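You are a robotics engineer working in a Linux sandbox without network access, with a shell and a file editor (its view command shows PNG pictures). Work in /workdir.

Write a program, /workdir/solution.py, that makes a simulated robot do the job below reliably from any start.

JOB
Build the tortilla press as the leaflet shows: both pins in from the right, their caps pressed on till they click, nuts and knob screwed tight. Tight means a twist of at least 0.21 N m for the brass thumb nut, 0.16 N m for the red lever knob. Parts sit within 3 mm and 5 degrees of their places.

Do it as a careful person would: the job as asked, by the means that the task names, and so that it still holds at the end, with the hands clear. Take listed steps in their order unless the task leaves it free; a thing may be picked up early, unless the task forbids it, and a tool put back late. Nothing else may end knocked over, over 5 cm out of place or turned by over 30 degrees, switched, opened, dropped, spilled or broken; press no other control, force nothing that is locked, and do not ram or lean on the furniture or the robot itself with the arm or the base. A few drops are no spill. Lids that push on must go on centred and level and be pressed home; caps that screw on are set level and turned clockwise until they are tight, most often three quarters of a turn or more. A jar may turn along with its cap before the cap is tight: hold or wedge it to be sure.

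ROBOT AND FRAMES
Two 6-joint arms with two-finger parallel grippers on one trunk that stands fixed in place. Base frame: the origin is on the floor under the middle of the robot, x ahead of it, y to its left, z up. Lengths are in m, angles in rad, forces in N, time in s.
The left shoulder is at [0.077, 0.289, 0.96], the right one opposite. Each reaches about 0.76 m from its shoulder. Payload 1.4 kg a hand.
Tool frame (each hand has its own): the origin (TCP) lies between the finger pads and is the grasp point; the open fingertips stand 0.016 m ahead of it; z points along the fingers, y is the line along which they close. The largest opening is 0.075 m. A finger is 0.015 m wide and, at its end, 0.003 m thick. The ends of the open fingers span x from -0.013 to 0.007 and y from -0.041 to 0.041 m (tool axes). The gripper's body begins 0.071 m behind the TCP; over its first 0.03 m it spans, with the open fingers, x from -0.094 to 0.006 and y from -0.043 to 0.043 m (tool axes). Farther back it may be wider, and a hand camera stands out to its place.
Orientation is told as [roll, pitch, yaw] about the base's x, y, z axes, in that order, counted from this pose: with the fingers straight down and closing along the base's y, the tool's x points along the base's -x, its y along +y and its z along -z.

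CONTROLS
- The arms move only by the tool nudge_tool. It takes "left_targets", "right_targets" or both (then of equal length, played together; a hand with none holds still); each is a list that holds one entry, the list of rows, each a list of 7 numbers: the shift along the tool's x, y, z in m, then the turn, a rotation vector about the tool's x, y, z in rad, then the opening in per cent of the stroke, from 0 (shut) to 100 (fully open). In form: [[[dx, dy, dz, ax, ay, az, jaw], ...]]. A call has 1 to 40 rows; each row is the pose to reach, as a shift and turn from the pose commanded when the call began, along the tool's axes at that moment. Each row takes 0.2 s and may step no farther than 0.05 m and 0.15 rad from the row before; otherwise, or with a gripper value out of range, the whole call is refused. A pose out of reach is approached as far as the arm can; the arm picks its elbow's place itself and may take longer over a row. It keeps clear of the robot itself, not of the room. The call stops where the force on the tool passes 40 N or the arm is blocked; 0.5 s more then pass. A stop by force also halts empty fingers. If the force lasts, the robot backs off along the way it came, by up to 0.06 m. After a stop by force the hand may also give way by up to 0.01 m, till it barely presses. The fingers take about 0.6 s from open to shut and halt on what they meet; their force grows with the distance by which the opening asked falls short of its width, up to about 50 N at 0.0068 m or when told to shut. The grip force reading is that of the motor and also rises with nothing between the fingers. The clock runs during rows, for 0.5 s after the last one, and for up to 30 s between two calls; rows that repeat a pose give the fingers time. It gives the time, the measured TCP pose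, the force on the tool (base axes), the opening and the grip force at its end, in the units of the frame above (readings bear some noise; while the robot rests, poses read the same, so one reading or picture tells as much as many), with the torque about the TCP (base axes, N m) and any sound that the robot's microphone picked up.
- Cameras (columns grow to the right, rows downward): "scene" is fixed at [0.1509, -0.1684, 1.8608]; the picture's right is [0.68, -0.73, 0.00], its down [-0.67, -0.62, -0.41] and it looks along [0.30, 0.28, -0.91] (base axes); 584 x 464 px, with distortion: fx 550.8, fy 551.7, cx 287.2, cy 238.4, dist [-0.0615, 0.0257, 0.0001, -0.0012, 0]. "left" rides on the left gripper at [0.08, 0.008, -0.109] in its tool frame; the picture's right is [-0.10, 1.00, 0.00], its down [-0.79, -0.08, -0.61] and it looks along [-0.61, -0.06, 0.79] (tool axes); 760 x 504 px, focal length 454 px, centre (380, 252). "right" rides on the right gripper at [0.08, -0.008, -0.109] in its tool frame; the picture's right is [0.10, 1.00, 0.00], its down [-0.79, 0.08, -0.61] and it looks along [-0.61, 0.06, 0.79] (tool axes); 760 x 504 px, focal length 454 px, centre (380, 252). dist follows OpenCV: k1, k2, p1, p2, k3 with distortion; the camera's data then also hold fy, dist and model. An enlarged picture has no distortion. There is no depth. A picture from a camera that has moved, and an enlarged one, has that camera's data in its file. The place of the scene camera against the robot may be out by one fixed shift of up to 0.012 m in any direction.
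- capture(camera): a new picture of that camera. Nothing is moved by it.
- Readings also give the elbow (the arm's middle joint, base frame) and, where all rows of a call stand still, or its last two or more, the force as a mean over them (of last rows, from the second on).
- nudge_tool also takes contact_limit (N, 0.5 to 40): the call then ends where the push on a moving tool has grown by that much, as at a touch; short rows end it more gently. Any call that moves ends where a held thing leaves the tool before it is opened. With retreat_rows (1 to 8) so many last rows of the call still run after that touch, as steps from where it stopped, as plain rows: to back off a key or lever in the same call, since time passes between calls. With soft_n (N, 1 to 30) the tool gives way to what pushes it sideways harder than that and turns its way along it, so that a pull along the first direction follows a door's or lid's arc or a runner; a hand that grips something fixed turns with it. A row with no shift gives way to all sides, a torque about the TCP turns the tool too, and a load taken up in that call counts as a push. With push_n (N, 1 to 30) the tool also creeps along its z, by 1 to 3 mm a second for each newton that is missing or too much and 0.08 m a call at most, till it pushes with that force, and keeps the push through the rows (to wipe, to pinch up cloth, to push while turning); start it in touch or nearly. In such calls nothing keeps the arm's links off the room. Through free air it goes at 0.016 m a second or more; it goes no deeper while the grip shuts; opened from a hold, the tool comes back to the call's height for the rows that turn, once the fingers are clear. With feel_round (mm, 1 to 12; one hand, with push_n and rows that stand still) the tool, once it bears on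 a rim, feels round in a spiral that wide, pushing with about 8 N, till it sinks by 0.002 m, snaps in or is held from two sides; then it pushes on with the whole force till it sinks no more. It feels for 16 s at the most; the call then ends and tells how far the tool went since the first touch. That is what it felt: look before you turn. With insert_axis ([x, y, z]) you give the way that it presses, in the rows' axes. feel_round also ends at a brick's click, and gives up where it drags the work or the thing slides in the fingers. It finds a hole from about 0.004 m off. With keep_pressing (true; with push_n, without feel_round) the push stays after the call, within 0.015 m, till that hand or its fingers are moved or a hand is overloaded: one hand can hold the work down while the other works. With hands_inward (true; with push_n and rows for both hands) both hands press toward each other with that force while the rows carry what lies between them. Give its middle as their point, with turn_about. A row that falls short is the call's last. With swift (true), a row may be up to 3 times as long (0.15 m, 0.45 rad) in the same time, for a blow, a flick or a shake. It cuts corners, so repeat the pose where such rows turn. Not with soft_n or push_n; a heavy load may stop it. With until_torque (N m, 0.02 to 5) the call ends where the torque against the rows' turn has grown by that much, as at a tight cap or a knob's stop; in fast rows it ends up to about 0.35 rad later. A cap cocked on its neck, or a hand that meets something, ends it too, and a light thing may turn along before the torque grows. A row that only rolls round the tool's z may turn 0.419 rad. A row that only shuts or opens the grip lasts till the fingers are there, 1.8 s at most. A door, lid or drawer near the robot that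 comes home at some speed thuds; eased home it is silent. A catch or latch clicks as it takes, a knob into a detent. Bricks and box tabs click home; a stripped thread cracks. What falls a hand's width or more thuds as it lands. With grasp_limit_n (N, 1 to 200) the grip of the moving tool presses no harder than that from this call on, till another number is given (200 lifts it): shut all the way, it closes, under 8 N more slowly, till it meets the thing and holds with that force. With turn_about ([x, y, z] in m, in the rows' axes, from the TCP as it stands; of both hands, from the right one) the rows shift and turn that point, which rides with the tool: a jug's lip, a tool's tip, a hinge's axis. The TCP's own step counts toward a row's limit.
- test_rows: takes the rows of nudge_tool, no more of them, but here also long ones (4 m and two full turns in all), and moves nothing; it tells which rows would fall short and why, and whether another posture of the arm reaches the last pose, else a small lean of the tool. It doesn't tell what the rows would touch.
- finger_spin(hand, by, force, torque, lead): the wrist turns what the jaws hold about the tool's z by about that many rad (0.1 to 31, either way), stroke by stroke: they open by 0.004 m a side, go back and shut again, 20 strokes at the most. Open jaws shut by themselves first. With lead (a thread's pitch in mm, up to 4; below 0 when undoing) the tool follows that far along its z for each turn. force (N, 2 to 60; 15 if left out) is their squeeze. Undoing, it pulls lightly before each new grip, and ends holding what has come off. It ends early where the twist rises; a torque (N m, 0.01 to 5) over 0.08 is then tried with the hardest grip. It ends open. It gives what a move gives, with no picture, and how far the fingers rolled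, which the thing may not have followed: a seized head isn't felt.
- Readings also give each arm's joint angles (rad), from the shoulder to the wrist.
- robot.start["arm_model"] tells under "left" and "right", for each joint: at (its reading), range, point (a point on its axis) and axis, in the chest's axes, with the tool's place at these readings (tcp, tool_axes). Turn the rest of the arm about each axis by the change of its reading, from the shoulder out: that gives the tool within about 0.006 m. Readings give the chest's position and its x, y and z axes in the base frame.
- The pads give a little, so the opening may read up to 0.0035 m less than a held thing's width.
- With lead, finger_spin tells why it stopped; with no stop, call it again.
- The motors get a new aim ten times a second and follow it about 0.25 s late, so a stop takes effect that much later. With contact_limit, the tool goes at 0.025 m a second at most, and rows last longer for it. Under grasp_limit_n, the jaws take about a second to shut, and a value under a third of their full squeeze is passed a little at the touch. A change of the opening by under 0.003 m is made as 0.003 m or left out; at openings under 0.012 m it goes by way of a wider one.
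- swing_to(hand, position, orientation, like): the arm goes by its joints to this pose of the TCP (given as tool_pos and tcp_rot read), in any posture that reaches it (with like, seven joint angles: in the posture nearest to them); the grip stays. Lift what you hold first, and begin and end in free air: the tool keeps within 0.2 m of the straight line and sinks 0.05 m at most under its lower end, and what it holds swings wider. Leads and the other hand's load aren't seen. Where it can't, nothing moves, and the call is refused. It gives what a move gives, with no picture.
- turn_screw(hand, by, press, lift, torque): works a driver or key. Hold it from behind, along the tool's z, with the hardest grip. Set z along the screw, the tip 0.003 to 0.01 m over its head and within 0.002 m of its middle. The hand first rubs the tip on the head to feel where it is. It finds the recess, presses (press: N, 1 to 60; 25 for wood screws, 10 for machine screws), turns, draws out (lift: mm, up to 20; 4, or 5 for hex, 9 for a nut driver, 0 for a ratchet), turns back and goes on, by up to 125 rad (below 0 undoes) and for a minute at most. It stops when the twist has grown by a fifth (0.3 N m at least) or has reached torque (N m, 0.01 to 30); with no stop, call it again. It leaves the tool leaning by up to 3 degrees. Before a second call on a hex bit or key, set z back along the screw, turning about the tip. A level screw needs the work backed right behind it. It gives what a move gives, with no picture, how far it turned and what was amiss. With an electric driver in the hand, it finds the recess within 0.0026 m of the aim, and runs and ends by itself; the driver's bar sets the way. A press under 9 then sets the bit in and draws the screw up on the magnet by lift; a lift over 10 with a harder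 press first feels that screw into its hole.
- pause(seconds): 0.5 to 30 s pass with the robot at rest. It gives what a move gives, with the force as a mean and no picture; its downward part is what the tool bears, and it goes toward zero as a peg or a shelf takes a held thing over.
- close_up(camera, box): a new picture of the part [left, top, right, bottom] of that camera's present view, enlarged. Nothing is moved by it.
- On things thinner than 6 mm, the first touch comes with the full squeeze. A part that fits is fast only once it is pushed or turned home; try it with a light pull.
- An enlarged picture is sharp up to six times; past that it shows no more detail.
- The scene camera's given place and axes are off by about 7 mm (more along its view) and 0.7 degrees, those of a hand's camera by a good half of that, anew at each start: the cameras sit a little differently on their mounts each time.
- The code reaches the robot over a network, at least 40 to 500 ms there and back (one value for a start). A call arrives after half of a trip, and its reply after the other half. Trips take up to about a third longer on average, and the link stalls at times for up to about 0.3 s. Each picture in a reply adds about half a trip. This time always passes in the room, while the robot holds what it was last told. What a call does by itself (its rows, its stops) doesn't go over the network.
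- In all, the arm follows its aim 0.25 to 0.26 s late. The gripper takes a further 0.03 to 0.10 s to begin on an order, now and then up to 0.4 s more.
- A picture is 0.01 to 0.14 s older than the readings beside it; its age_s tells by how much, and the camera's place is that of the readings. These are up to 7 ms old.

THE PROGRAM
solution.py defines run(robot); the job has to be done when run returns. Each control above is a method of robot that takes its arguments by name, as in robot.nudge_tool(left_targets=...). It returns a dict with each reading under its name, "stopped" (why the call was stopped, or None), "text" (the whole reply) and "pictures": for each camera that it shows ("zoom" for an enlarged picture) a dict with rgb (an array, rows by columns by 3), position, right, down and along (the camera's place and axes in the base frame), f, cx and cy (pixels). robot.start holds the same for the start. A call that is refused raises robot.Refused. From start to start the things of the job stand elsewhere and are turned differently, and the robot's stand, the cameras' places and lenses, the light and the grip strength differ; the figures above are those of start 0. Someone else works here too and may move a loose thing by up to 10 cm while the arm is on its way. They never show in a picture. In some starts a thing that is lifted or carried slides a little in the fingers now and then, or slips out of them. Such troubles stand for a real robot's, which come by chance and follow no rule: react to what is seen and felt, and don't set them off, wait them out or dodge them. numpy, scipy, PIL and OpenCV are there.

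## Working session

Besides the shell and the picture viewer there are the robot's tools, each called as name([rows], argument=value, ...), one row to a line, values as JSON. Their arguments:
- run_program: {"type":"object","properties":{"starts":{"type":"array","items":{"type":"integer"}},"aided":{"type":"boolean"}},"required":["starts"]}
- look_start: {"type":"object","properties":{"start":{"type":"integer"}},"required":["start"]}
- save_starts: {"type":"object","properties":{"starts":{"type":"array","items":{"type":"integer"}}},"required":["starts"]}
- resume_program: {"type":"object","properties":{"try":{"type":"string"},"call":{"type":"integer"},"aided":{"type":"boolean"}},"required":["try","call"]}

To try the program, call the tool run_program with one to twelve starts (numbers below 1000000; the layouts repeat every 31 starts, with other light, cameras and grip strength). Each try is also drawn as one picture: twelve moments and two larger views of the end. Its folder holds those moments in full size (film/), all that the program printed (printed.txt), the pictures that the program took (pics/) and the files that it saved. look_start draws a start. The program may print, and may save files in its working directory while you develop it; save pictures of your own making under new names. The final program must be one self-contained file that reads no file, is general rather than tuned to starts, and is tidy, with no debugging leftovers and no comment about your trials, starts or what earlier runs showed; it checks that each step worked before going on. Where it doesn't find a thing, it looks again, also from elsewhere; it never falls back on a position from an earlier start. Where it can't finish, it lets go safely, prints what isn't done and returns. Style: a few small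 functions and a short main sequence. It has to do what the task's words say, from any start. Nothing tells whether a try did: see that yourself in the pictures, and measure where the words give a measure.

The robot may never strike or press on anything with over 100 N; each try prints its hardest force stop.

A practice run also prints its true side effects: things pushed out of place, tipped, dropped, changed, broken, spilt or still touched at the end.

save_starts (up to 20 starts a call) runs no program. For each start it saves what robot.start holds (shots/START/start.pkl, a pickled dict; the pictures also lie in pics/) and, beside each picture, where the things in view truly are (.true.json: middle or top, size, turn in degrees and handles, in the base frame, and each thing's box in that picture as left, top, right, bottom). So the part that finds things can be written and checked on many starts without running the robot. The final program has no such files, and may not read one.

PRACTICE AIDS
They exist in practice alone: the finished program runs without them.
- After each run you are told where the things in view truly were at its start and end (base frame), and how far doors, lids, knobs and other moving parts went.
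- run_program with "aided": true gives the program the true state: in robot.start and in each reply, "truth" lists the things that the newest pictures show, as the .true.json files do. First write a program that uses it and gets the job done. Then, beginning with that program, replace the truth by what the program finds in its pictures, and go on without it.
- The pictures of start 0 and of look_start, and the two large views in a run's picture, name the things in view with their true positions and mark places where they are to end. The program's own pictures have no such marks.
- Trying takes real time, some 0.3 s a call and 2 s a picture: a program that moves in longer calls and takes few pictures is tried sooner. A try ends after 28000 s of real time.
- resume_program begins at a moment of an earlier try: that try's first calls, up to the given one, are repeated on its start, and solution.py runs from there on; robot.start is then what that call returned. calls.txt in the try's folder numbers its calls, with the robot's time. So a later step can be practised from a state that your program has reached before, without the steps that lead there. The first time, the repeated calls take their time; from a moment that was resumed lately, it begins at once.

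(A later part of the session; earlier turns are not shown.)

```bash
cd /workdir && cat src/e_view.py src/f_arm.py
```

```text
# ---------------------------------------------------------------- pictures

class View:
    size, f, centre = np.array([760, 504]), 453.5, np.array([380, 252])

    def __init__(self, camera):
        self.camera = camera

    def project(self, points):
        return points[..., :2] / np.maximum(points[..., 2:], .01) * self.f + self.centre

    def inside(self, pixels):
        return ((pixels > 3) & (pixels < self.size - 4)).all(-1)


class Picture(View):
    BINS = 8

    def __init__(self, data, camera):
        self.rgb, self.f, self.centre = data["rgb"], data["f"], np.array([data["cx"], data["cy"]])
        self.size, self.camera, self.maps = np.array(self.rgb.shape[1::-1]), camera, {}
        self.soft = cv2.GaussianBlur(self.rgb.astype(np.float32) + 30, (0, 0), .8)
        self.free, self.blockers = np.ones(self.size[::-1] + 2, np.uint8), []

    def blank(self, solids, margin):
        """Strikes out the places where these solids show, so that nothing else is found there."""
        self.blockers += solids
        for shape, T in solids:
            for corners in shape.solids:
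                points = place(inv(self.camera) @ T, corners)
                if points[:, 2].min() > .01:
                    rim = cv2.convexHull(np.int32(self.project(points) + 1.5))
                    cv2.fillConvexPoly(self.free, rim, 0)
                    cv2.polylines(self.free, [rim], True, 0, margin)

    def index(self, pixels):
        at = np.clip(pixels + 1.5, 0, self.size + 1).astype(int)
        return at[..., 1], at[..., 0]

    def edge_maps(self, blur):
        """For each direction, how near an edge of that direction is, less what is usual thereabouts."""
        if 0 not in self.maps:
            gx, gy = (cv2.Sobel(np.log(self.soft), cv2.CV_32F, dx, 1 - dx, scale=1 / 8) for dx in (1, 0))
            xx, yy, xy = (cv2.GaussianBlur((a * b).sum(2), (0, 0), 1) for a, b in ((gx, gx), (gy, gy), (gx, gy)))
            power, angle = np.hypot(xx - yy, 2 * xy), np.arctan2(2 * xy, xx - yy)
            power = 120 * power / (power + .035 ** 2)
            self.ridges = np.argwhere((power > 40) & ((power == cv2.dilate(power, np.ones((1, 3)))) | (power == cv2.dilate(power, np.ones((3, 1))))))
            self.angle = cv2.phase(*(cv2.GaussianBlur(a, (0, 0), 2) for a in (xx - yy, 2 * xy))) / 2
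            self.maps[0] = [np.uint8(power * np.maximum(np.cos(angle - k * 2 * np.pi / self.BINS), 0) ** 3)
                            for k in range(self.BINS)]
        if blur not in self.maps:
            disc = cv2.getStructuringElement(cv2.MORPH_ELLIPSE, (2 * (blur // 2) + 1,) * 2)
            near = [cv2.GaussianBlur(cv2.dilate(m, disc), (0, 0), blur / 2) for m in self.maps[0]]
            self.maps[blur] = np.array([np.pad(np.int8(m) - np.int8(cv2.blur(m, (41, 41)) // 2), 1) for m in near])
        return self.maps[blur]

    def edge_score(self, pixels, tangents, blur):
        k = np.round(np.arctan2(tangents[..., 0], -tangents[..., 1]) * self.BINS / np.pi).astype(int) % self.BINS
        return self.edge_maps(blur)[(k, *self.index(pixels))] * np.float32(1 / 120)

    def edges_on_levels(self, heights):
        """Random points of the picture's edges, and the headings there, were they to lie at these heights."""
        self.edge_maps(2)
        ridges = self.ridges[self.free[self.index(self.ridges[:, ::-1])] > 0]
        rows, columns = ridges[RANDOM.integers(0, len(ridges), len(heights))].T
        angles, ends = self.angle[rows, columns], []
        for k in (0, 1):
            rays = np.c_[(np.c_[columns - k * np.sin(angles), rows + k * np.cos(angles)] - self.centre) / self.f, 1 + 0 * rows] @ self.camera[:3, :3].T
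            ends.append(self.camera[:2, 3] + rays[:, :2] * ((heights - self.camera[2, 3]) / np.minimum(rays[:, 2], -.01))[:, None])
        return ends[0], np.arctan2(*(ends[1] - ends[0]).T[::-1])

    def paint_score(self, pixels, paint):
        """How well the colours at these pixels agree with a paint (logs of red over green and green over blue)."""
        if paint not in self.maps:
            tint = -np.diff(np.log(np.maximum(self.soft - 22, 1)), axis=2)
            miss = norm(tint - np.clip(tint @ paint / norm(paint) ** 2, .55, 1.3)[..., None] * paint)
            self.maps[paint] = np.pad(np.uint8(255 * np.exp(-.5 * (miss / (.1 + .07 * norm(paint))) ** 2)), 1)
        return (self.maps[paint] * self.free)[self.index(pixels)].mean(-1) / 255

    def edges_near(self, pixels, normals, reach=5):
        """Offsets along each normal, and the weight of the edge found there, if any."""
        steps = np.arange(-reach - 1.5, reach + 2, .5)
        profile = 0
        for k in (-1.5, 0, 1.5):
            at = (pixels + k * normals[:, ::-1] * [1, -1])[:, None] + normals[:, None] * steps[:, None]
            profile += cv2.remap(self.soft, np.float32(at), None, cv2.INTER_CUBIC, borderMode=cv2.BORDER_REPLICATE) / 3
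        slope = norm(profile[:, 2:] - profile[:, :-2])
        a, b, c = slope[:, :-2], slope[:, 1:-1], slope[:, 2:]
        peak = (b > a) & (b >= c)
        offsets = steps[2:-2] + np.where(peak, .25 * (c - a) / np.maximum(2 * b - a - c, 1e-9), 0)
        contrast = b / profile[:, 2:-2].mean(2)
        return offsets, peak * contrast ** 2 / (contrast ** 2 + .04 ** 2)


def unhidden(points, eye, solids):
    """Which points the eye sees past the solids, each a shape and its pose."""
    free = np.ones(len(points), bool)
    for shape, T in solids:
        to_middle = place(T, shape.middle) - eye
        near = free & (norm(np.cross(unit(points - eye), to_middle)) < shape.radius)
        if near.any():
            free[near] = ~shape.hides(place(inv(T), points[near]), place(inv(T), eye))
    return free


class Edges:
    """The visible edges of a shape in a picture, and how they move with a change of its pose."""

    def __init__(self, picture, shape, T, solids):
        eye, seen = picture.camera[:3, 3], inv(picture.camera) @ T
        at, along, weights, rows = shape.outline(place(inv(T), eye))
        p = place(seen, at)
        tangents = (picture.project(place(seen, at + along * 1e-4)) - picture.project(p)) * 1e4
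        keep = picture.inside(picture.project(p)) & (p[:, 2] > .03) & (norm(tangents) * p[:, 2] > .25 * picture.f)
        keep[keep] = unhidden(place(T, at[keep]), eye, [(shape, T), *solids])
        self.at, p, self.tangents, self.weights = at[keep], p[keep], unit(tangents[keep]), weights[keep]
        self.pixels, self.normals, self.scale = picture.project(p), self.tangents[:, ::-1] * [1, -1], picture.f / p[:, 2]
        rates = ((self.normals @ np.eye(2, 3) - np.outer((self.normals * p[:, :2]).sum(1) / p[:, 2], Z))
                 * self.scale[:, None]) @ seen[:3, :3]
        self.rates, self.rows = np.c_[rates, np.cross(self.at, rates)], rows[keep]
        self.faults = np.hypot(.3, self.scale * shape.fault)
        self.seen, self.shown = seen, self.weights.sum() / weights[~shape.hides(at, place(inv(T), eye))].sum().clip(.1)
        self.trust = min(.25, 40 / max(len(p), 1)) / (.4 ** 2 + (self.scale * .2 * MM) ** 2)

    def evidence(self, trust, found):
        """What edges found at these offsets tell, allowing for a bias along each stretch and for faults of the whole model."""
        at, rows, faults, rates, trust, found = (a[trust > 0] for a in (self.at, self.rows, self.faults, self.rates, trust, found))
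        biases = (rows[:, None] == rows) * np.exp(-cdist(at, at) / .04) * np.outer(faults, faults)
        weighted = np.linalg.solve(np.eye(len(at)) + trust[:, None] * biases, trust[:, None] * rates).T
        info, middle = weighted @ rates, at.sum(0) / max(len(at), 1)
        ray = middle - inv(self.seen)[:3, 3]
        A = adjoint(frame(middle, ray + [.01, .02, .03], ray))
        damping = inv(np.eye(6) + info @ A @ spread([.15, .15, 7 * norm(ray)], .15) @ A.T)
        return damping @ info, damping @ weighted @ found


def sample(weights, count):
    return np.searchsorted(np.cumsum(weights), (np.arange(count) + .5) / count * weights.sum())


def swarm(score, members, blurs, elite=40):
    """Breeds the members toward a better score, on ever sharper edge maps."""
    least = members.std(0) * .015
    for blur in blurs:
        best = members[np.argsort(-score(members, blur))[:elite]]
        steps = (best[RANDOM.integers(0, elite, 700)] - best[RANDOM.integers(0, elite, 700)]) * .45
        members = np.r_[best, best[RANDOM.integers(0, elite, 700)] + steps + RANDOM.normal(size=steps.shape) * least]
    return members[0]


def rough_fit(picture, edges, prior):
    """The change of pose, drawn from the prior, that best lays the edges on those of the picture."""
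    pick = sample(edges.weights, 220)
    root = np.linalg.cholesky(prior + np.eye(6) * 1e-12)
    at = edges.at[pick]
    moves = np.array([np.broadcast_to(axis, at.shape) for axis in np.eye(3)] + [np.cross(axis, at) for axis in np.eye(3)])
    p = place(edges.seen, at)
    flow = (picture.project(p + 1e-4 * moves @ edges.seen[:3, :3].T) - edges.pixels[pick]) * 1e4
    flow = np.float32(root.T @ flow.reshape(6, -1))
    doubt = np.sqrt(np.mean(np.sum((edges.rates[pick] @ root) ** 2, axis=1)))

    def score(members, blur):
        pixels = np.float32(edges.pixels[pick]) + (np.float32(members) @ flow).reshape(len(members), -1, 2)
        return picture.edge_score(pixels, edges.tangents[pick], blur).mean(1) - .003 * (members ** 2).sum(1)

    blurs = [blur for blur in (14, 8, 8, 4, 4) if blur < 2 * doubt] + [2, 2]
    return root @ swarm(score, RANDOM.normal(size=(500 * len(blurs), 6)), blurs)


class Fit:
    """A shape fitted to a picture, starting from a pose and the covariance of that pose."""

    def __init__(self, picture, shape, T, prior, solids):
        self.change, self.share, self.merit, self.pose, self.good = np.zeros(6), 0., 0., T, False
        weight = inv(prior + np.eye(6) * 1e-12)
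        for width in (None, 2, 1.3, 1):
            edges = Edges(picture, shape, nudged(T, self.change), solids)
            self.hidden = len(edges.at) < 20
            if self.hidden:
                return
            if width is None:
                self.change = rough_fit(picture, edges, prior)
            else:
                self.refine(picture, edges, weight, width)
        self.scores = picture.edge_score(edges.pixels, edges.tangents, 2)
        self.pose, self.edges, self.merit = nudged(T, self.change), edges, np.average(self.scores, weights=edges.weights)
        self.good = self.share > .42 and self.merit > .33

    def evidence(self):
        return self.edges.evidence(self.trust, self.found)

    def refine(self, picture, edges, weight, width):
        offsets, strengths = picture.edges_near(edges.pixels, edges.normals)
        offsets = offsets + (edges.rates @ self.change)[:, None]
        width = width * np.maximum(1, edges.scale[:, None] * .3 * MM)
        for _ in range(6):
            likely = strengths * np.exp(-.5 * ((offsets - (edges.rates @ self.change)[:, None]) / width) ** 2)
            total = likely.sum(1) + 1e-9
            self.found, matched = (likely * offsets).sum(1) / total, total / (total + .25)
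            self.trust, self.share = matched * edges.trust, matched.mean()
            weighted = edges.rates.T * self.trust
            self.change = np.linalg.solve(weighted @ edges.rates + weight, weighted @ self.found)


def candidates(picture, kind, rest, allowed):
    """Poses on the table at which the part's top edges and colour best agree with the picture."""
    to_camera = inv(picture.camera)
    rest = pose(-place(rest, kind.shape.middle) * [1, 1, 0]) @ rest
    eye = place(inv(rest), Z * 9)
    at, along, weights, _ = kind.shape.outline(eye)
    seen = ~kind.shape.hides(at, eye) & (abs(along @ rest[2, :3]) < .9)
    at, along = place(rest, at[seen]), along[seen] @ rest[:3, :3].T
    pick = np.unique(sample(weights[seen], 90))
    core = place(rest, kind.core[:12])
    points = np.float32(np.r_[at[pick], at[pick] + along[pick] * MM, core])

    def poses(members):
        T = spin(Z, members[:, 2])
        T[:, :2, 3] = members[:, :2]
        return T

    def score(members, blur):
        first, second, inner = np.split(picture.project(place(np.float32(to_camera @ poses(members)), points)),
                                        [len(pick), 2 * len(pick)], axis=1)
        return picture.edge_score(first, second - first, blur).mean(1) + .25 * picture.paint_score(inner, kind.paint)

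    k = RANDOM.integers(0, len(at), 120000)
    spots, headings = picture.edges_on_levels(at[k, 2])
    turns = headings - np.arctan2(along[k, 1], along[k, 0]) + np.pi * (k % 2)
    members = np.c_[spots - (spin(Z, turns) @ np.c_[at[k], 0 * k, ][..., None])[:, :2, 0], turns]
    members = members[allowed(members[:, :2])]
    members = members[picture.paint_score(picture.project(place(to_camera @ poses(members), core[:6])), kind.paint) > .15][:10000]
    steps = np.array([.004, .004, .004 / kind.shape.radius])
    for blur, kept in ((8, 50), (4, 30), (4, 15), (4, 8), (2, 4), (2, 3)):
        if len(members):
            best = distinct(members[np.argsort(-score(members, blur))], steps * 3, kept)
            moves = spin(Z, best[:, 2])[:, :3, :3] @ (RANDOM.normal(size=(60, *best.shape)) * steps * blur / 8)[..., None]
            moves[:20] = np.stack([np.cos(best[:, 2]), np.sin(best[:, 2]), 0 * best[:, 2]], 1)[..., None] * RANDOM.normal(size=(20, len(best), 1, 1)) * kind.shape.radius / 4
            moves[:5, :, 2] = np.pi
            members = np.r_[best, best + [0, 0, np.pi], (best + moves[..., 0]).reshape(-1, 3)]
    return poses(members[:3]) @ rest


def distinct(ranked, apart, count):
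    best = []
    while len(ranked) and len(best) < count:
        best.append(ranked[0])
        ranked = ranked[(abs(wrap(ranked - ranked[0])) > apart).any(1)]
    return np.array(best)


# ---------------------------------------------------------------- what is believed about parts and arms

class Belief:
    """The covariance of a Kalman filter, whose members keep their own means."""

    def __init__(self):
        self.cov, self.members = np.zeros((0, 0)), []

    def add(self, member, cov):
        first = len(self.cov)
        self.cov = block_diag(self.cov, cov)
        self.members.append(member)
        return slice(first, len(self.cov))

    def fade(self, slot, keep, cov):
        self.cov[slot] *= keep
        self.cov[:, slot] *= keep
        self.cov[slot, slot] += cov

    def update(self, rates, info, pull):
        cross = self.cov @ rates.T
        gain = cross @ inv(np.eye(len(info)) + info @ rates @ cross)
        self.cov -= gain @ info @ cross.T
        self.cov = (self.cov + self.cov.T) / 2
        for member in self.members:
            member.correct((gain @ pull)[member.slot])


class Thing:
    """Something with a pose, counted from its parent (a part or a hand) or else from the robot's base."""

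    def __init__(self, belief, name, kind=None):
        self.belief, self.name, self.kind = belief, name, kind
        self.parent, self.local, self.sure, self.last, self.not_at = None, None, False, None, []
        self.slot, self.cradled = belief.add(self, np.zeros((6, 6))), kind in CRADLES

    @property
    def pose(self):
        return self.parent.pose @ self.local if self.parent else self.local

    @property
    def known(self):
        return self.local is not None and (not self.parent or self.parent.known)

    @property
    def middle(self):
        return place(self.pose, self.kind.shape.middle)

    def rates(self):
        rates = self.parent.rates() if self.parent else np.zeros((6, len(self.belief.cov)))
        rates[:, self.slot] += adjoint(self.pose)
        return rates

    def correct(self, change):
        if self.local is not None:
            self.local = nudged(self.local, change)

    def attach(self, parent, T, cov=np.zeros((6, 6))):
        self.parent, self.local = parent, inv(parent.pose) @ T if parent else T
        self.belief.fade(self.slot, 0, cov)

    def lose(self):
        self.last, self.parent, self.local, self.sure = self.middle, None, None, False

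    def doubt(self, shift, turn, axes=None):
        self.belief.fade(self.slot, 1, part_spread(self.kind, self.pose, shift, turn, axes))


def part_spread(kind, T, shift, turn, axes=None):
    """Doubt about a part's pose, given in some axes (or the base's, at its middle), in the part's own axes."""
    A = adjoint(inv(T) @ (pose(place(T, kind.shape.middle)) if axes is None else axes))
    A[5] *= not kind.is_round
    return A @ spread(shift, turn) @ A.T


class Arm:
    """Each joint truly stands off its reading by an offset, a flex under torque, backlash and a changing rest."""
    known = True
    ERRORS = np.array([[0, -8, 0, 0, 0, 0], [0, 1, .1, 7, 6, 6], [1, 0, 0, 1.2, 1.7, .7], [0] * 6]) * 1e-3
    DOUBTS = np.array([[22, 14, 10, 28, 28, 55], [.5, .4, .6, 3, 5, 3], [.7, .3, .3, 1.5, 1.5, 1], [1.2, 1.2, 1.5, 3, 3, 3]]) * 1e-3

    def __init__(self, robot, side, belief):
        self.robot, self.side, self.belief = robot, side, belief
        self.errors, self.slot = self.ERRORS.copy(), belief.add(self, np.diag(self.DOUBTS.ravel() ** 2))
        self.q, self.goal, self.way, self.trim, self.push, self.outside = None, *np.zeros((5, 6))
        self.held, self.grasp, self.carrying, self.clicks, self.whim = None, None, False, 0, 0
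        self.read(robot.start)
        self.command, self.adrift, self.jaw, self.partner = tool_pose(side, self.q), True, self.width, None
        self.camera = Thing(belief, "camera")
        self.camera.attach(self, self.pose @ MOUNT[side], spread([2.8, 2.8, 3.8], .25))

    def read(self, reply):
        T = pose(reply[self.side + "_tool_pos"], Rotation.from_euler("xyz", reply[self.side + "_tcp_rot"]).as_rotvec())
        q = joints_for(self.side, T @ DOWN)
        if self.q is not None:
            keep = np.exp(-norm(q - self.q) / .25)
            self.errors[3] *= keep
            self.belief.fade(slice(self.slot.stop - 6, self.slot.stop), keep, np.diag(self.DOUBTS[3] ** 2) * (1 - keep ** 2))
        self.q, self.width, self.reply = q, reply[self.side + "_grip_width"], reply
        self.torque, self.factors = np.array(reply[self.side + "_wrist_torque"]), self.error_factors(q, self.outside)
        self.correct(np.zeros(24))

    def error_factors(self, q, outside):
        torques = own_torques(self.side, q) + outside
        return np.array([np.ones(6), torques, np.clip(torques / .1 - self.way, -1, 1), np.ones(6)])

    def correct(self, change):
        self.errors += change.reshape(4, 6)
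        self.joints = self.q + (self.errors * self.factors).sum(0)
        self.pose = tool_pose(self.side, self.joints)

    def rates(self):
        rates = np.zeros((6, len(self.belief.cov)))
        rates[:, self.slot] = np.tile(joint_twists(self.side, self.joints).T, 4) * self.factors.ravel()
        return rates

    def room(self, T):
        return room(joints_for(self.side, T) - self.errors[0])

    def solids(self):
        return arm_solids(self.side, self.joints, self.width)

    def picture(self, focus=None, reach=.083):
        """A new picture, enlarged to show no more than some reach round a point."""
        point = Z if focus is None else place(inv(self.camera.pose), focus)
        share = View.f * reach / max(point[2], .01) / View.centre[1]
        if focus is None or share > .8:
            return Picture(self.robot.capture(camera=self.side)["pictures"][self.side], self.camera.pose)
        half = View.centre * max(share, .25)
        middle = np.clip(View(self.camera.pose).project(point), half, View.size - half)
        box = np.r_[middle - half, middle + half].round().astype(int).tolist()
        return Picture(self.robot.close_up(camera=self.side, box=box)["pictures"]["zoom"], self.camera.pose)

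    def aims(self, path, push):
        """The commands that bring the soft joints truly along a path, under the load and a growing push."""
        aims = []
        for k, q in enumerate(path, 1):
            load = -(self.push + (push - self.push) * k / len(path))
            if self.carrying:
                centre = place(tool_pose(self.side, q) @ self.held.local, self.held.kind.centre)
                load = load + wrench(centre, -9.81 * self.held.kind.mass * Z)
            moved = abs(q - self.goal) > .004
            self.way, self.goal = np.where(moved, np.sign(q - self.goal), self.way), np.where(moved, q, self.goal)
            self.outside = joint_twists(self.side, q) @ load
            reading = q - (self.errors * self.error_factors(q, self.outside)).sum(0)
            aims.append(reading - self.outside / STIFFNESS + FRICTION * self.way + self.trim)
        self.push = push
        return tool_pose(self.side, np.array(aims))

    def follow(self, path, jaw=None, push=np.zeros(6), rest=1):
        """Goes along a path of joint angles, one a row; jaw is the opening at its end, or for each row."""
        aims = self.aims(path, push)
        jaws = np.broadcast_to(self.jaw if jaw is None else jaw, len(aims))
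        rows = []
        for before, aim, self.jaw in zip([self.command, *aims], aims, jaws):
            step = twist(inv(before) @ aim)
            rows += [(T, self.jaw) for T in line(before, aim, int(max(norm(step[:3]) / .045, norm(step[3:]) / .14)) + 1)]
        rows += rows[-1:] * rest
        while rows:
            now, rows = rows[:40], rows[40:]
            targets = [[*twist(inv(self.command) @ T).tolist(), float(np.clip(jaw / .00075, 0, 100))] for T, jaw in now]
            self.read(self.robot.nudge_tool(**{self.side + "_targets": [targets]}))
            self.command = now[-1][0]
            self.clicks += "snap" in self.reply["text"]
            if self.reply["stopped"] or "out of reach" in self.reply["text"]:
                for arm in (self, self.partner) if self.reply["stopped"] else (self,):
                    arm.read(self.reply)
                    arm.command, arm.adrift, arm.push = tool_pose(arm.side, arm.q), True, np.zeros(6)
                raise (Trouble if self.reply["stopped"] else FellShort)(f"the {self.side} arm was stopped")

    def move(self, T, speed=.02, **how):
        """Goes straight to a pose, at so many metres a row."""
        step = twist(inv(self.pose) @ T)
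        steps = int(max(norm(step[:3]) / speed, norm(step[3:]) / (5 * speed))) + 1
        self.follow(joints_for(self.side, line(self.pose, T, steps)), **how)

    def miss(self, T, point=(0, 0, .01)):
        """How far a point of the tool is from where it is in a pose, with a share for the turn."""
        return norm(place(self.pose, point) - place(T, point)) + .02 * norm(twist(inv(T) @ self.pose)[3:])

    def steer(self, T, point=(0, 0, .01)):
        """Trims the commands by what a point of the tool has missed a pose; slight turns are left to the friction."""
        turn = twist(inv(self.pose) @ T)[3:]
        goal = self.pose @ pose(turn=turn - np.clip(turn, -.006, .006))
        goal[:3, 3] += place(T, point) - place(goal, point)
        self.trim = np.clip(self.trim + .8 * (joints_for(self.side, goal) - self.joints), -.06, .06)

    def settle(self, T, within, point=(0, 0, .01)):
        """Goes to a pose in free air, till a point of the tool has truly got there."""
        for _ in range(4):
            self.move(T)
            if self.miss(T, point) < within:
                return
            self.steer(T, point)
        if self.miss(T, point) > .006:
            raise Trouble(f"the {self.side} hand is held up by something")

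    def grip(self, jaw):
        self.follow([self.joints], jaw, self.push, rest=3)

    def anchor(self):
        """In free air, makes the commanded pose known again."""
        T = self.command @ DOWN
        with suppress(self.robot.Refused):
            self.read(self.robot.swing_to(hand=self.side, position=T[:3, 3].tolist(), like=list(self.reply[self.side + "_joint angles"]),
                                          orientation=Rotation.from_matrix(T[:3, :3]).as_euler("xyz").tolist()))
            self.adrift = False
```

```bash
cd /workdir && cat src/g_plan.py src/h_cell.py src/i_find.py
```

```text
# ---------------------------------------------------------------- planning

KEEP_OUT = Shape(hulls=[[(x, y, z) for y in (-250, 250) for x, z in ((155, 0), (250, 290), (400, 290), (400, 0))]])
TRUNK = Shape([((-300, -450, 0), (170, 450, 865), 0)], [(2, (60, 300 * s, 850), 250, 85, 0) for s in BOTH], grain=200)
SWEEP = np.array([.5, .5, .35, .25, .2, .15])
BACK = pose(-.045 * Z)


def nearby(solids, points):
    low, high = points.min(0) - .05, points.max(0) + .05
    boxes = [place(T, shape.corners) for shape, T in solids]
    return [solid for solid, box in zip(solids, boxes) if (box.min(0) < high).all() and (box.max(0) > low).all()]


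def gap_between(solids, others):
    cloud = np.concatenate([place(T, shape.skin) for shape, T in solids])
    return min((shape.distance(place(inv(T), cloud)).min() for shape, T in nearby(others, cloud)), default=.05)


def clearance(arm, q, width, solids, floor=BOARD, load=None):
    """For each posture, how far the arm with its load stays from the solids and from the floor, beyond its errors."""
    chain = links(arm.side, np.atleast_2d(q))
    cloud = np.concatenate([place(T, shape.skin) for shape, T in hand_solids(np.eye(4), width)])
    margins = np.clip(.08 * norm(cloud * [1, 0, 1] - [0, 0, .01]), .0015, .015)
    if load:
        cloud = np.r_[cloud, place(load.local, load.kind.shape.skin[::1 + len(load.kind.shape.skin) // 300])]
    points = np.concatenate([place(chain[5] @ TOOL, cloud)] + [place(chain[j], LIMBS[j].skin) for j in (2, 3)], axis=1)
    gaps, heights = np.full(points.shape[:2], .06), points[..., 2] - floor
    for shape, T in nearby(solids, points.reshape(-1, 3)):
        box = place(T, shape.corners)
        near = ((points > box.min(0) - .05) & (points < box.max(0) + .05)).all(-1)
        gaps[near] = np.minimum(gaps[near], shape.distance(place(inv(T), points[near])))
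    margins = np.r_[margins, np.zeros(len(cloud) - len(margins)), np.full(points.shape[1] - len(cloud), .01)]
    return (np.array([gaps, heights]) - margins).min(2).T


def detours(arm, q):
    """Postures by way of which the arm might leave this one."""
    T = tool_pose(arm.side, q)
    inward = unit((SHOULDER[arm.side] - T[:3, 3]) * [1, 1, 0])
    shifts = [up * Z + back * inward for up, back in product((.04, .1, .18), (0, .08, .18))] + [-.06 * T[:3, 2]]
    ways = np.r_[joints_for(arm.side, np.array([pose(shift) @ T for shift in shifts])), [[q[0], 0, -.2, -.4, 0, q[5]]],
                 q + RANDOM.normal([0, -.25, -.1, -.1, 0, 0], .2, (25, 6))]
    return ways[room(ways - arm.errors[0]) > .12]


def eased(corners, step):
    """Joint angles at most about a step apart along the corners, gentle at both ends, and how far each has come."""
    lengths = np.r_[0, np.cumsum(norm(np.diff(corners, axis=0) * SWEEP))]
    far = (1 - np.cos(np.linspace(0, np.pi, int(lengths[-1] / step * 1.5) + 4))) / 2 * lengths[-1]
    return np.array([np.interp(far, lengths, column) for column in np.transpose(corners)]).T, far


def route(arm, goal, width, solids, floor, care=1.):
    """A short path of joint angles that keeps clear of everything, or None. Near its ends it may keep less clear."""
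    def gaps(q):
        return clearance(arm, q, width, solids, floor, arm.held)

    def need(end, far):
        return np.minimum(gaps(end) - .002 + care * np.outer(far, [.1, .35]), care * np.array([.018, .07]))

    @cache
    def free(a, b):
        path, far = eased([a, b], .03)
        least = np.minimum(need(a, far), need(b, far[-1] - far))
        return all((gaps(path[k::3]) > least[k::3]).all() for k in (1, 2, 0))

    def ways_from(end):
        ways = detours(arm, end)
        return map(tuple, [end, *ways[(gaps(ways) > need(end, norm((ways - end) * SWEEP))).all(1)]])

    tracks = product([tuple(arm.joints)], ways_from(arm.joints), ways_from(goal), [tuple(goal)])
    for corners in sorted(tracks, key=lambda corners: norm(np.diff(corners, axis=0) * SWEEP).sum()):
        if free(*corners[:2]) and free(*corners[2:]) and free(*corners[1:3]):
            return eased(corners, .045)[0][1:]


class Station:
    """What it costs an arm to have a part along some poses, for each grasp and each like turn of the part."""

    def __init__(self, arm, kind, poses, solids, floor, grasps=None, force=0., slack=0., extra=0.):
        self.arm, self.poses, self.solids, self.floor, self.grasps = arm, poses, solids, floor, grasps or kind.grasps
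        self.force, self.slack, self.extra = force, slack, extra
        hands = np.array([grasp.tool for grasp in self.grasps])[:, None, None]
        tools = np.array(poses) @ kind.likes[:, None] @ hands
        tools = np.concatenate([tools, tools[:, :, -1:] @ BACK], axis=2)
        self.q = joints_for(arm.side, tools)
        free = room(self.q - arm.errors[0]).min(-1)
        lowest = place(tools[:, :, -2], np.r_[PALM.corners[:8], LENS.corners[:8]])[..., 2].min(-1)
        self.cost = np.where((free > .12 - 8 * slack) & (lowest > floor + .008 - slack), 1, np.inf) * (
            .15 / np.maximum(free - .08, .01) + .5 * (1 + tools[:, :, -2, 2, 2]) + .05 * abs(self.q[:, :, -2, 5]))
        if force:
            push = wrench(poses[-1][:3, 3], force * poses[-1][:3, 2])
            give = joint_twists(arm.side, self.q[:, :, -2]) @ push / STIFFNESS
            self.cost += np.where(room(self.q[:, :, -2] - arm.errors[0] - give) > .1, 6 * norm(give), np.inf)
        self.cost += arm.whim * RANDOM.random((len(self.grasps), 1))
        self.checked = np.zeros(self.cost.shape, bool)

    def favour_long_strokes(self):
        for g, like in np.argwhere(self.cost < np.inf):
            self.clear(g, like)
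        steps = np.cumprod([np.roll(self.cost, k, axis=1) < np.inf for k in range(ROUND)], axis=0).sum(0)
        self.cost = self.cost / 4 + 25 / np.clip(steps - .7, .3, 8)

    def clear(self, g, like):
        if not self.checked[g, like]:
            q = self.q[g, like]
            self.checked[g, like] = True
            gap = clearance(self.arm, np.r_[q, [(q[-1] + q[-2]) / 2]], self.grasps[g].opening, self.solids, self.floor)
            T = tool_pose(self.arm.side, q[-2])
            blind = not unhidden(T[None, :3, 3], place(T, MOUNT[self.arm.side][:3, 3]), self.solids)[0]
            self.cost[g, like] += np.inf if gap.min() < -self.slack else 2 * blind + np.exp(-max(gap[:, 0].min(), 0) / .002)
        return self.cost[g, like] < np.inf

    def best_like(self, g):
        return next((like for like in np.argsort(self.cost[g]) if self.cost[g, like] < np.inf and self.clear(g, like)), None)


def cheapest_grasp(*stations):
    """The cost and number of the grasp that looks best at all the stations."""
    costs = sum(station.cost.min(1) + station.extra for station in stations) + [grasp.cost for grasp in stations[0].grasps]
    return costs.min(), costs.argmin()


def best_plan(plans):
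    """A plan is an extra cost and some legs, a leg the stations that one grasp has to serve. Gives the price of the
    cheapest plan that is free of collisions, and its legs, each with the number of its grasp."""
    def price(plan):
        return plan[0] + sum(cheapest_grasp(*leg)[0] for leg in plan[1])

    prices = np.array([price(plan) for plan in plans] + [np.inf])
    while prices.min() < np.inf:
        k = prices.argmin()
        legs = [(leg, cheapest_grasp(*leg)[1]) for leg in plans[k][1]]
        if (price(plans[k]) <= prices[k] and all(station.best_like(g) is not None for leg, g in legs for station in leg)
                and price(plans[k]) <= prices[k]):
            return prices[k], legs
        prices[k] = price(plans[k])
    return np.inf, []


def best_station(stations):
    return best_plan([(0, [[station]]) for station in stations])[1]


def viewpoints(arm, focus, distance, steep=0., across=0 * Z):
    """Postures that look at a point from about that far, with their cameras and merits, the promising ones mostly first."""
    count = 6000
    toward = unit(RANDOM.normal(size=(count, 3)))
    toward[:, 2] = -abs(toward[:, 2])
    far = distance * RANDOM.uniform(.75, 1.7, count)
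    cameras = frame(focus - toward * far[:, None], RANDOM.normal(size=(count, 3)), toward) @ pose(turn=-.22 * X)
    q = joints_for(arm.side, cameras @ inv(arm.camera.local))
    merit = steep * -toward[:, 2] - abs(far / distance - 1) - .5 * norm((q - arm.joints) * SWEEP) - 3 * (toward @ across) ** 2
    keep = np.flatnonzero((room(q - arm.errors[0]) > .2) & (toward[:, 2] < -.25))
    keep = keep[np.argsort(RANDOM.normal(-merit[keep], .5))]
    return zip(q[keep], cameras[keep], merit[keep])


def showing(shape, T, focus, reach):
    """Rates a view by how much of a shape it shows near a point."""
    def rate(view, solids):
        near = [norm(place(T, at) - focus) < reach for at in (Edges(view, shape, T, solids).at, shape.at)]
        return 5 * np.sqrt(near[0].sum() / (near[1].sum() + 1))
    return rate

# ---------------------------------------------------------------- the work cell: travelling and looking

PATCH = Shape([((-110, -150, -1), (110, 150, 0), 0)], rings=[(2, (0, 0, 0), 70, 1)], grain=100)
PARTS = [("base", BASE), ("plate", PLATE), ("lever", LEVER), ("block", BLOCK), ("fork", FORK),
         ("long pin", LONG_PIN), ("short pin", SHORT_PIN), ("knob", KNOB), ("first cap", CAP), ("second cap", CAP),
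         ("first nut", NUT), ("second nut", NUT)]


class Cell:
    def __init__(self, robot):
        self.belief = Belief()
        self.arms = left, right = [Arm(robot, side, self.belief) for side in SHOULDER]
        left.partner, right.partner = right, left
        self.parts = {name: Thing(self.belief, name, kind) for name, kind in PARTS}
        self.base, self.finger = self.parts["base"], Thing(self.belief, "finger")
        self.origin = np.array([.42, .12, TABLE])
        self.floor, self.cradles, self.spots, self.passage, self.built = BOARD + .07, [], [], [], [self.base]

    def left_of_press(self):
        return self.arms[int(self.base.pose[1, 1] < 0)]

    def clicks(self):
        return sum(arm.clicks for arm in self.arms)

    def caps(self):
        return sum(part.kind is CAP for part in self.built)

    def things(self, *but):
        return [(part.kind.shape, part.pose) for part in self.parts.values() if part.known and part not in but]

    def obstacles(self, *but):
        """The parts that lie still, the cradles, the robot's trunk and the zone behind the press where the leaflet stands."""
        held = [arm.held for arm in self.arms]
        return self.things(*but, *held) + self.cradles + [(TRUNK, np.eye(4)), (KEEP_OUT, pose(self.origin))]

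    def around(self, arm):
        other = arm.partner
        return self.obstacles() + other.solids() + ([(other.held.kind.shape, other.held.pose)] if other.held else [])


def travel(cell, arm, q, jaw=None):
    """Takes the arm through free air to a posture; closer past things if need be, and anew if it falls short."""
    for care in (1, .5, .3, .2):
        path = route(arm, q, max(jaw or 0, arm.width), cell.around(arm), cell.floor, care)
        if path is not None:
            if arm.adrift:
                arm.anchor()
            arm.trim *= 0
            with suppress(FellShort):
                arm.follow(path, jaw, rest=2)
                return check_load(arm)
    raise Trouble(f"no free way for the {arm.side} arm")


def check_load(arm, share=1.):
    """Allows for a slide of the held part, and notices its loss."""
    part = arm.held
    if part and arm.width < arm.grasp.width - .006:
        arm.held, arm.grasp, arm.carrying = None, None, False
        part.lose()
        raise Trouble(f"the {part.name} slipped out of the fingers")
    if part:
        part.doubt(share * np.array([1.5, .2, 1.5]), share * np.array([.5, 2.5, .5]), arm.pose @ pose(.008 * Z))


def park(cell, arm):
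    home = np.array([.7 * np.sign(SHOULDER[arm.side][1]), -.1, 0, -.3, 0, 0])
    if norm(arm.joints - home) > .2 and not arm.grasp:
        travel(cell, arm, home)


def aim_camera(cell, arm, views, rate, shunned=()):
    """Moves the arm to the best of some views that is free; tells whether there was one."""
    solids, rated = cell.around(arm), []
    for q, camera, merit in views:
        if len(rated) < 70 and (clearance(arm, q, arm.width, [*solids, *shunned], cell.floor, arm.held) > [.025, .06]).all():
            rated.append((merit + rate(View(camera), solids + hand_solids(tool_pose(arm.side, q), arm.width)[1:]), q))
    for _, q in sorted(rated, key=lambda view: -view[0])[:4]:
        if route(arm, q, arm.width, cell.around(arm), cell.floor) is not None:
            travel(cell, arm, q)
            return True
    return False


def blockers(cell, arm, thing):
    return cell.things(thing) + arm.solids()[1:4] + arm.partner.solids()


def track(cell, arm, picture, thing, shape=None):
    """Fits a thing to the arm's newest picture and, if it fits, learns from it."""
    picture.camera = arm.camera.pose
    rates = adjoint(inv(thing.pose)) @ (thing.rates() - arm.camera.rates())
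    rates[5] *= not (thing.kind and thing.kind.is_round)
    solids = [] if shape else blockers(cell, arm, thing)
    fit = Fit(picture, shape or thing.kind.shape, thing.pose, rates @ cell.belief.cov @ rates.T, solids)
    if fit.good and thing.kind is KNOB:
        stem = place(fit.pose, KNOB_STEM)
        stem = picture.project(place(inv(picture.camera), stem[unhidden(stem, picture.camera[:3, 3], solids)]))
        fit.good = len(stem) < 8 or picture.paint_score(stem, RED) > .4
    if fit.good:
        cell.belief.update(rates, *fit.evidence())
    picture.camera = arm.camera.pose
    return fit


def look(cell, arm, *parts, focus=None):
    """Takes a picture and tells which parts of the press, and of those given, it shows (or hides) as expected."""
    picture = arm.picture(focus)
    fits = {part: track(cell, arm, picture, part) for part in dict.fromkeys([*cell.built, *parts])}
    return [part for part, fit in fits.items() if fit.good or fit.hidden and part in parts]


def wide_look(cell, arm):
    """A whole picture, from which the camera's place on the hand and the arm's errors are learnt first."""
    picture = arm.picture()
    for s in BOTH if arm.width > .06 and not arm.held else ():
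        cell.finger.attach(arm, arm.pose @ pose(s * arm.width / 2 * Y), spread(.3, .1))
        track(cell, arm, picture, cell.finger, FINGER_EDGES[s])
    if cell.base.known:
        track(cell, arm, picture, cell.base)
    picture.blank(arm.solids()[1:4], 20)
    picture.blank(arm.partner.solids(), 1)
    return picture


def sweep(cell, arm, x, y):
    """A whole picture of the table round a point, if the arm can take one."""
    focus = np.array([x, y, BOARD])
    aimed = aim_camera(cell, arm, viewpoints(arm, focus, .36, 4), showing(PATCH, pose(focus), focus, .17))
    return [wide_look(cell, arm)] if aimed else []


# ---------------------------------------------------------------- finding the parts

def strike_out(picture, part):
    kind = part.kind
    fit = Fit(picture, kind.shape, part.pose, part_spread(kind, part.pose, 5, 2), picture.blockers)
    picture.blank([(kind.shape, fit.pose if fit.good else part.pose)], 1)


def rated(picture, kind, T):
    """How well a picture shows a part near a pose, and the pose that it shows."""
    tilt = 5 if kind in (BLOCK, LEVER, KNOB, PLATE) else 2
    fit = Fit(picture, kind.shape, T, part_spread(kind, T, 4, [tilt, tilt, 2]), picture.blockers)
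    if fit.hidden:
        return 0, T
    paint = picture.paint_score(picture.project(place(fit.edges.seen, kind.core)), kind.paint)
    return (fit.merit + .25 * paint) * min(1, fit.edges.shown / .8) ** .5, fit.pose


def sighting(pictures, kind, allowed, level=BOARD):
    """The rating and pose of the best match for a part that rests on a level."""
    return max((rated(picture, kind, T) for picture, rest in product(pictures, kind.rests)
                for T in candidates(picture, kind, pose((level - .002) * Z) @ rest, allowed)),
               key=lambda match: match[0], default=(0, None))


def found_at(part, T):
    part.attach(None, T, part_spread(part.kind, T, 7, [5, 5, 4]))
    part.sure = False


def search(cell, pictures, parts):
    """Looks for parts in whole pictures, the largest first, and tells whether it found them all."""
    for picture, part in product(pictures, cell.parts.values()):
        if part.known:
            strike_out(picture, part)
    for part in parts:
        def allowed(xy):
            free = (xy[:, 0] > .17) & (xy[:, 0] < cell.origin[0] + .19) & (abs(xy[:, 1] - cell.origin[1]) < .62)
            return free & np.all([norm(xy - wrong[:2]) > .025 for wrong in part.not_at], axis=0)

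        rating, T = sighting(pictures, part.kind, allowed)
        if rating > .62:
            found_at(part, T)
            for picture in pictures:
                strike_out(picture, part)
    return all(part.known for part in parts)


def hunt(cell, part, near):
    """Looks for a part round a point, then all over the table, with either hand."""
    grid = [cell.origin[:2] + offset for offset in product((-.12, .05), np.arange(-.45, .5, .15))]
    for spot in [near[:2], near[:2]] + sorted(grid, key=lambda spot: norm(spot - near[:2])):
        spot = spot + RANDOM.uniform(-.03, .03, 2)
        arm = min(cell.arms, key=lambda arm: norm(spot - SHOULDER[arm.side][:2]) + 9 * bool(arm.held))
        park(cell, arm.partner)
        if search(cell, sweep(cell, arm, *spot), [part]):
            return
    raise Trouble(f"the {part.name} was not found")


def survey(cell):
    """Finds the base, then the parts to its left and right."""
    parts = list(cell.parts.values())
    for arm in cell.arms[::-1]:
        park(cell, arm)
    hunt(cell, cell.base, np.array([.47, .12]))
    T = frame([*cell.base.pose[:2, 3], TABLE], cell.base.pose[:3, 1], Z)
    cell.base.attach(None, T, part_spread(BASE, T, [15, 15, .3], [.4, .4, 3]))
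    cell.origin = np.r_[cell.base.middle[:2], TABLE]
    for arm, side, wanted in zip(cell.arms, (1, -1), (parts[1:4], parts[4:])):
        park(cell, arm.partner)
        offsets = [(0, 0), (-.1, .25), (.06, .27)] + [(0, .38)] * (side > 0)
        pictures = [picture for x, y in offsets for picture in sweep(cell, arm, *cell.origin[:2] + [x, side * y])]
        search(cell, pictures, wanted)
        for part in wanted:
            part.last = cell.origin + side * .27 * Y
    for part in parts:
        if not part.known:
            with suppress(Trouble):
                hunt(cell, part, part.last)
    cell.floor = BOARD


def turned_round(part):
    """The part's pose had it lain the other way round."""
    return spin(Z, np.pi, part.middle) @ part.pose


def way_round(cell, arm, picture, part):
    """How much better a picture shows the part as believed than the other way round, by the edges that differ."""
    kind, solids = part.kind, blockers(cell, arm, part)
    fits = [Fit(picture, kind.shape, T, part_spread(kind, T, 1.5, 2), solids) for T in (part.pose, turned_round(part))]
    if not all(fit.merit for fit in fits):
        return 0
    apart = norm(fits[0].edges.pixels[:, None] - fits[1].edges.pixels) / fits[0].edges.scale.mean()
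    differing = [apart.min(1) > .0016, apart.min(0) > .0016]
    return np.subtract(*[((fit.scores - .3) * fit.edges.weights)[own].sum() for fit, own in zip(fits, differing)])


def recheck(cell, arm, picture, part):
    """Takes up another pose for a loose part, as after it has rolled, if the picture shows that one clearly better."""
    picture.blockers = blockers(cell, arm, part)
    level = max(underside(part.kind, part.pose) - .006 * part.cradled, BOARD)
    rating, T = sighting([picture], part.kind, lambda xy: norm(xy - part.middle[:2]) < .03, level)
    better = rating > max(rated(picture, part.kind, part.pose)[0] + .06, .62)
    if better:
        found_at(part, T)
    return better


def inspect(cell, part, focus=None):
    """Looks closely at a part from several sides; tells whether it is where it was believed to be."""
    arms = sorted((arm for arm in cell.arms if not arm.held), key=lambda arm: norm(part.middle - SHOULDER[arm.side]))
    view, hits, evidence, size = 0 * Z, 0, 0, part.kind.shape.radius if focus is None else .02
    for _ in range(5):
        arm, point = arms[0], part.middle if focus is None else focus
        park(cell, arm.partner)
        if not aim_camera(cell, arm, viewpoints(arm, point, .17 + 1.2 * size, 1, view),
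                          showing(part.kind.shape, part.pose, point, .1 + .4 * size)):
            arms.reverse()
            continue
        view, picture = unit(point - arm.camera.pose[:3, 3]), arm.picture()
        if part is not cell.base:
            track(cell, arm, picture, cell.base)
            if not part.parent and recheck(cell, arm, picture, part):
                hits = evidence = 0
        if part.kind.two_ways and not part.sure:
            if part.kind is CAP and track(cell, arm, picture, part).good:
                picture = arm.picture(part.middle, .035)
            evidence += way_round(cell, arm, picture, part)
            if evidence < 0:
                evidence = -evidence
                part.attach(None, turned_round(part), part_spread(part.kind, turned_round(part), 4, 4))
        hits += track(cell, arm, picture, part).good
        if hits >= 2 and (part.sure or not part.kind.two_ways or evidence > 1):
            break
    part.sure = hits >= 2
    return part.sure


def locate(cell, part):
    """Makes sure of where a part lies, and finds it again if it has been moved or dropped."""
    for _ in range(4):
        if not part.known:
            hunt(cell, part, part.last)
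        known = part.sure
        if inspect(cell, part):
            return
        part.not_at = part.not_at + [part.middle] if not known else []
        part.lose()
    raise Trouble(f"the {part.name} could not be made out")
```

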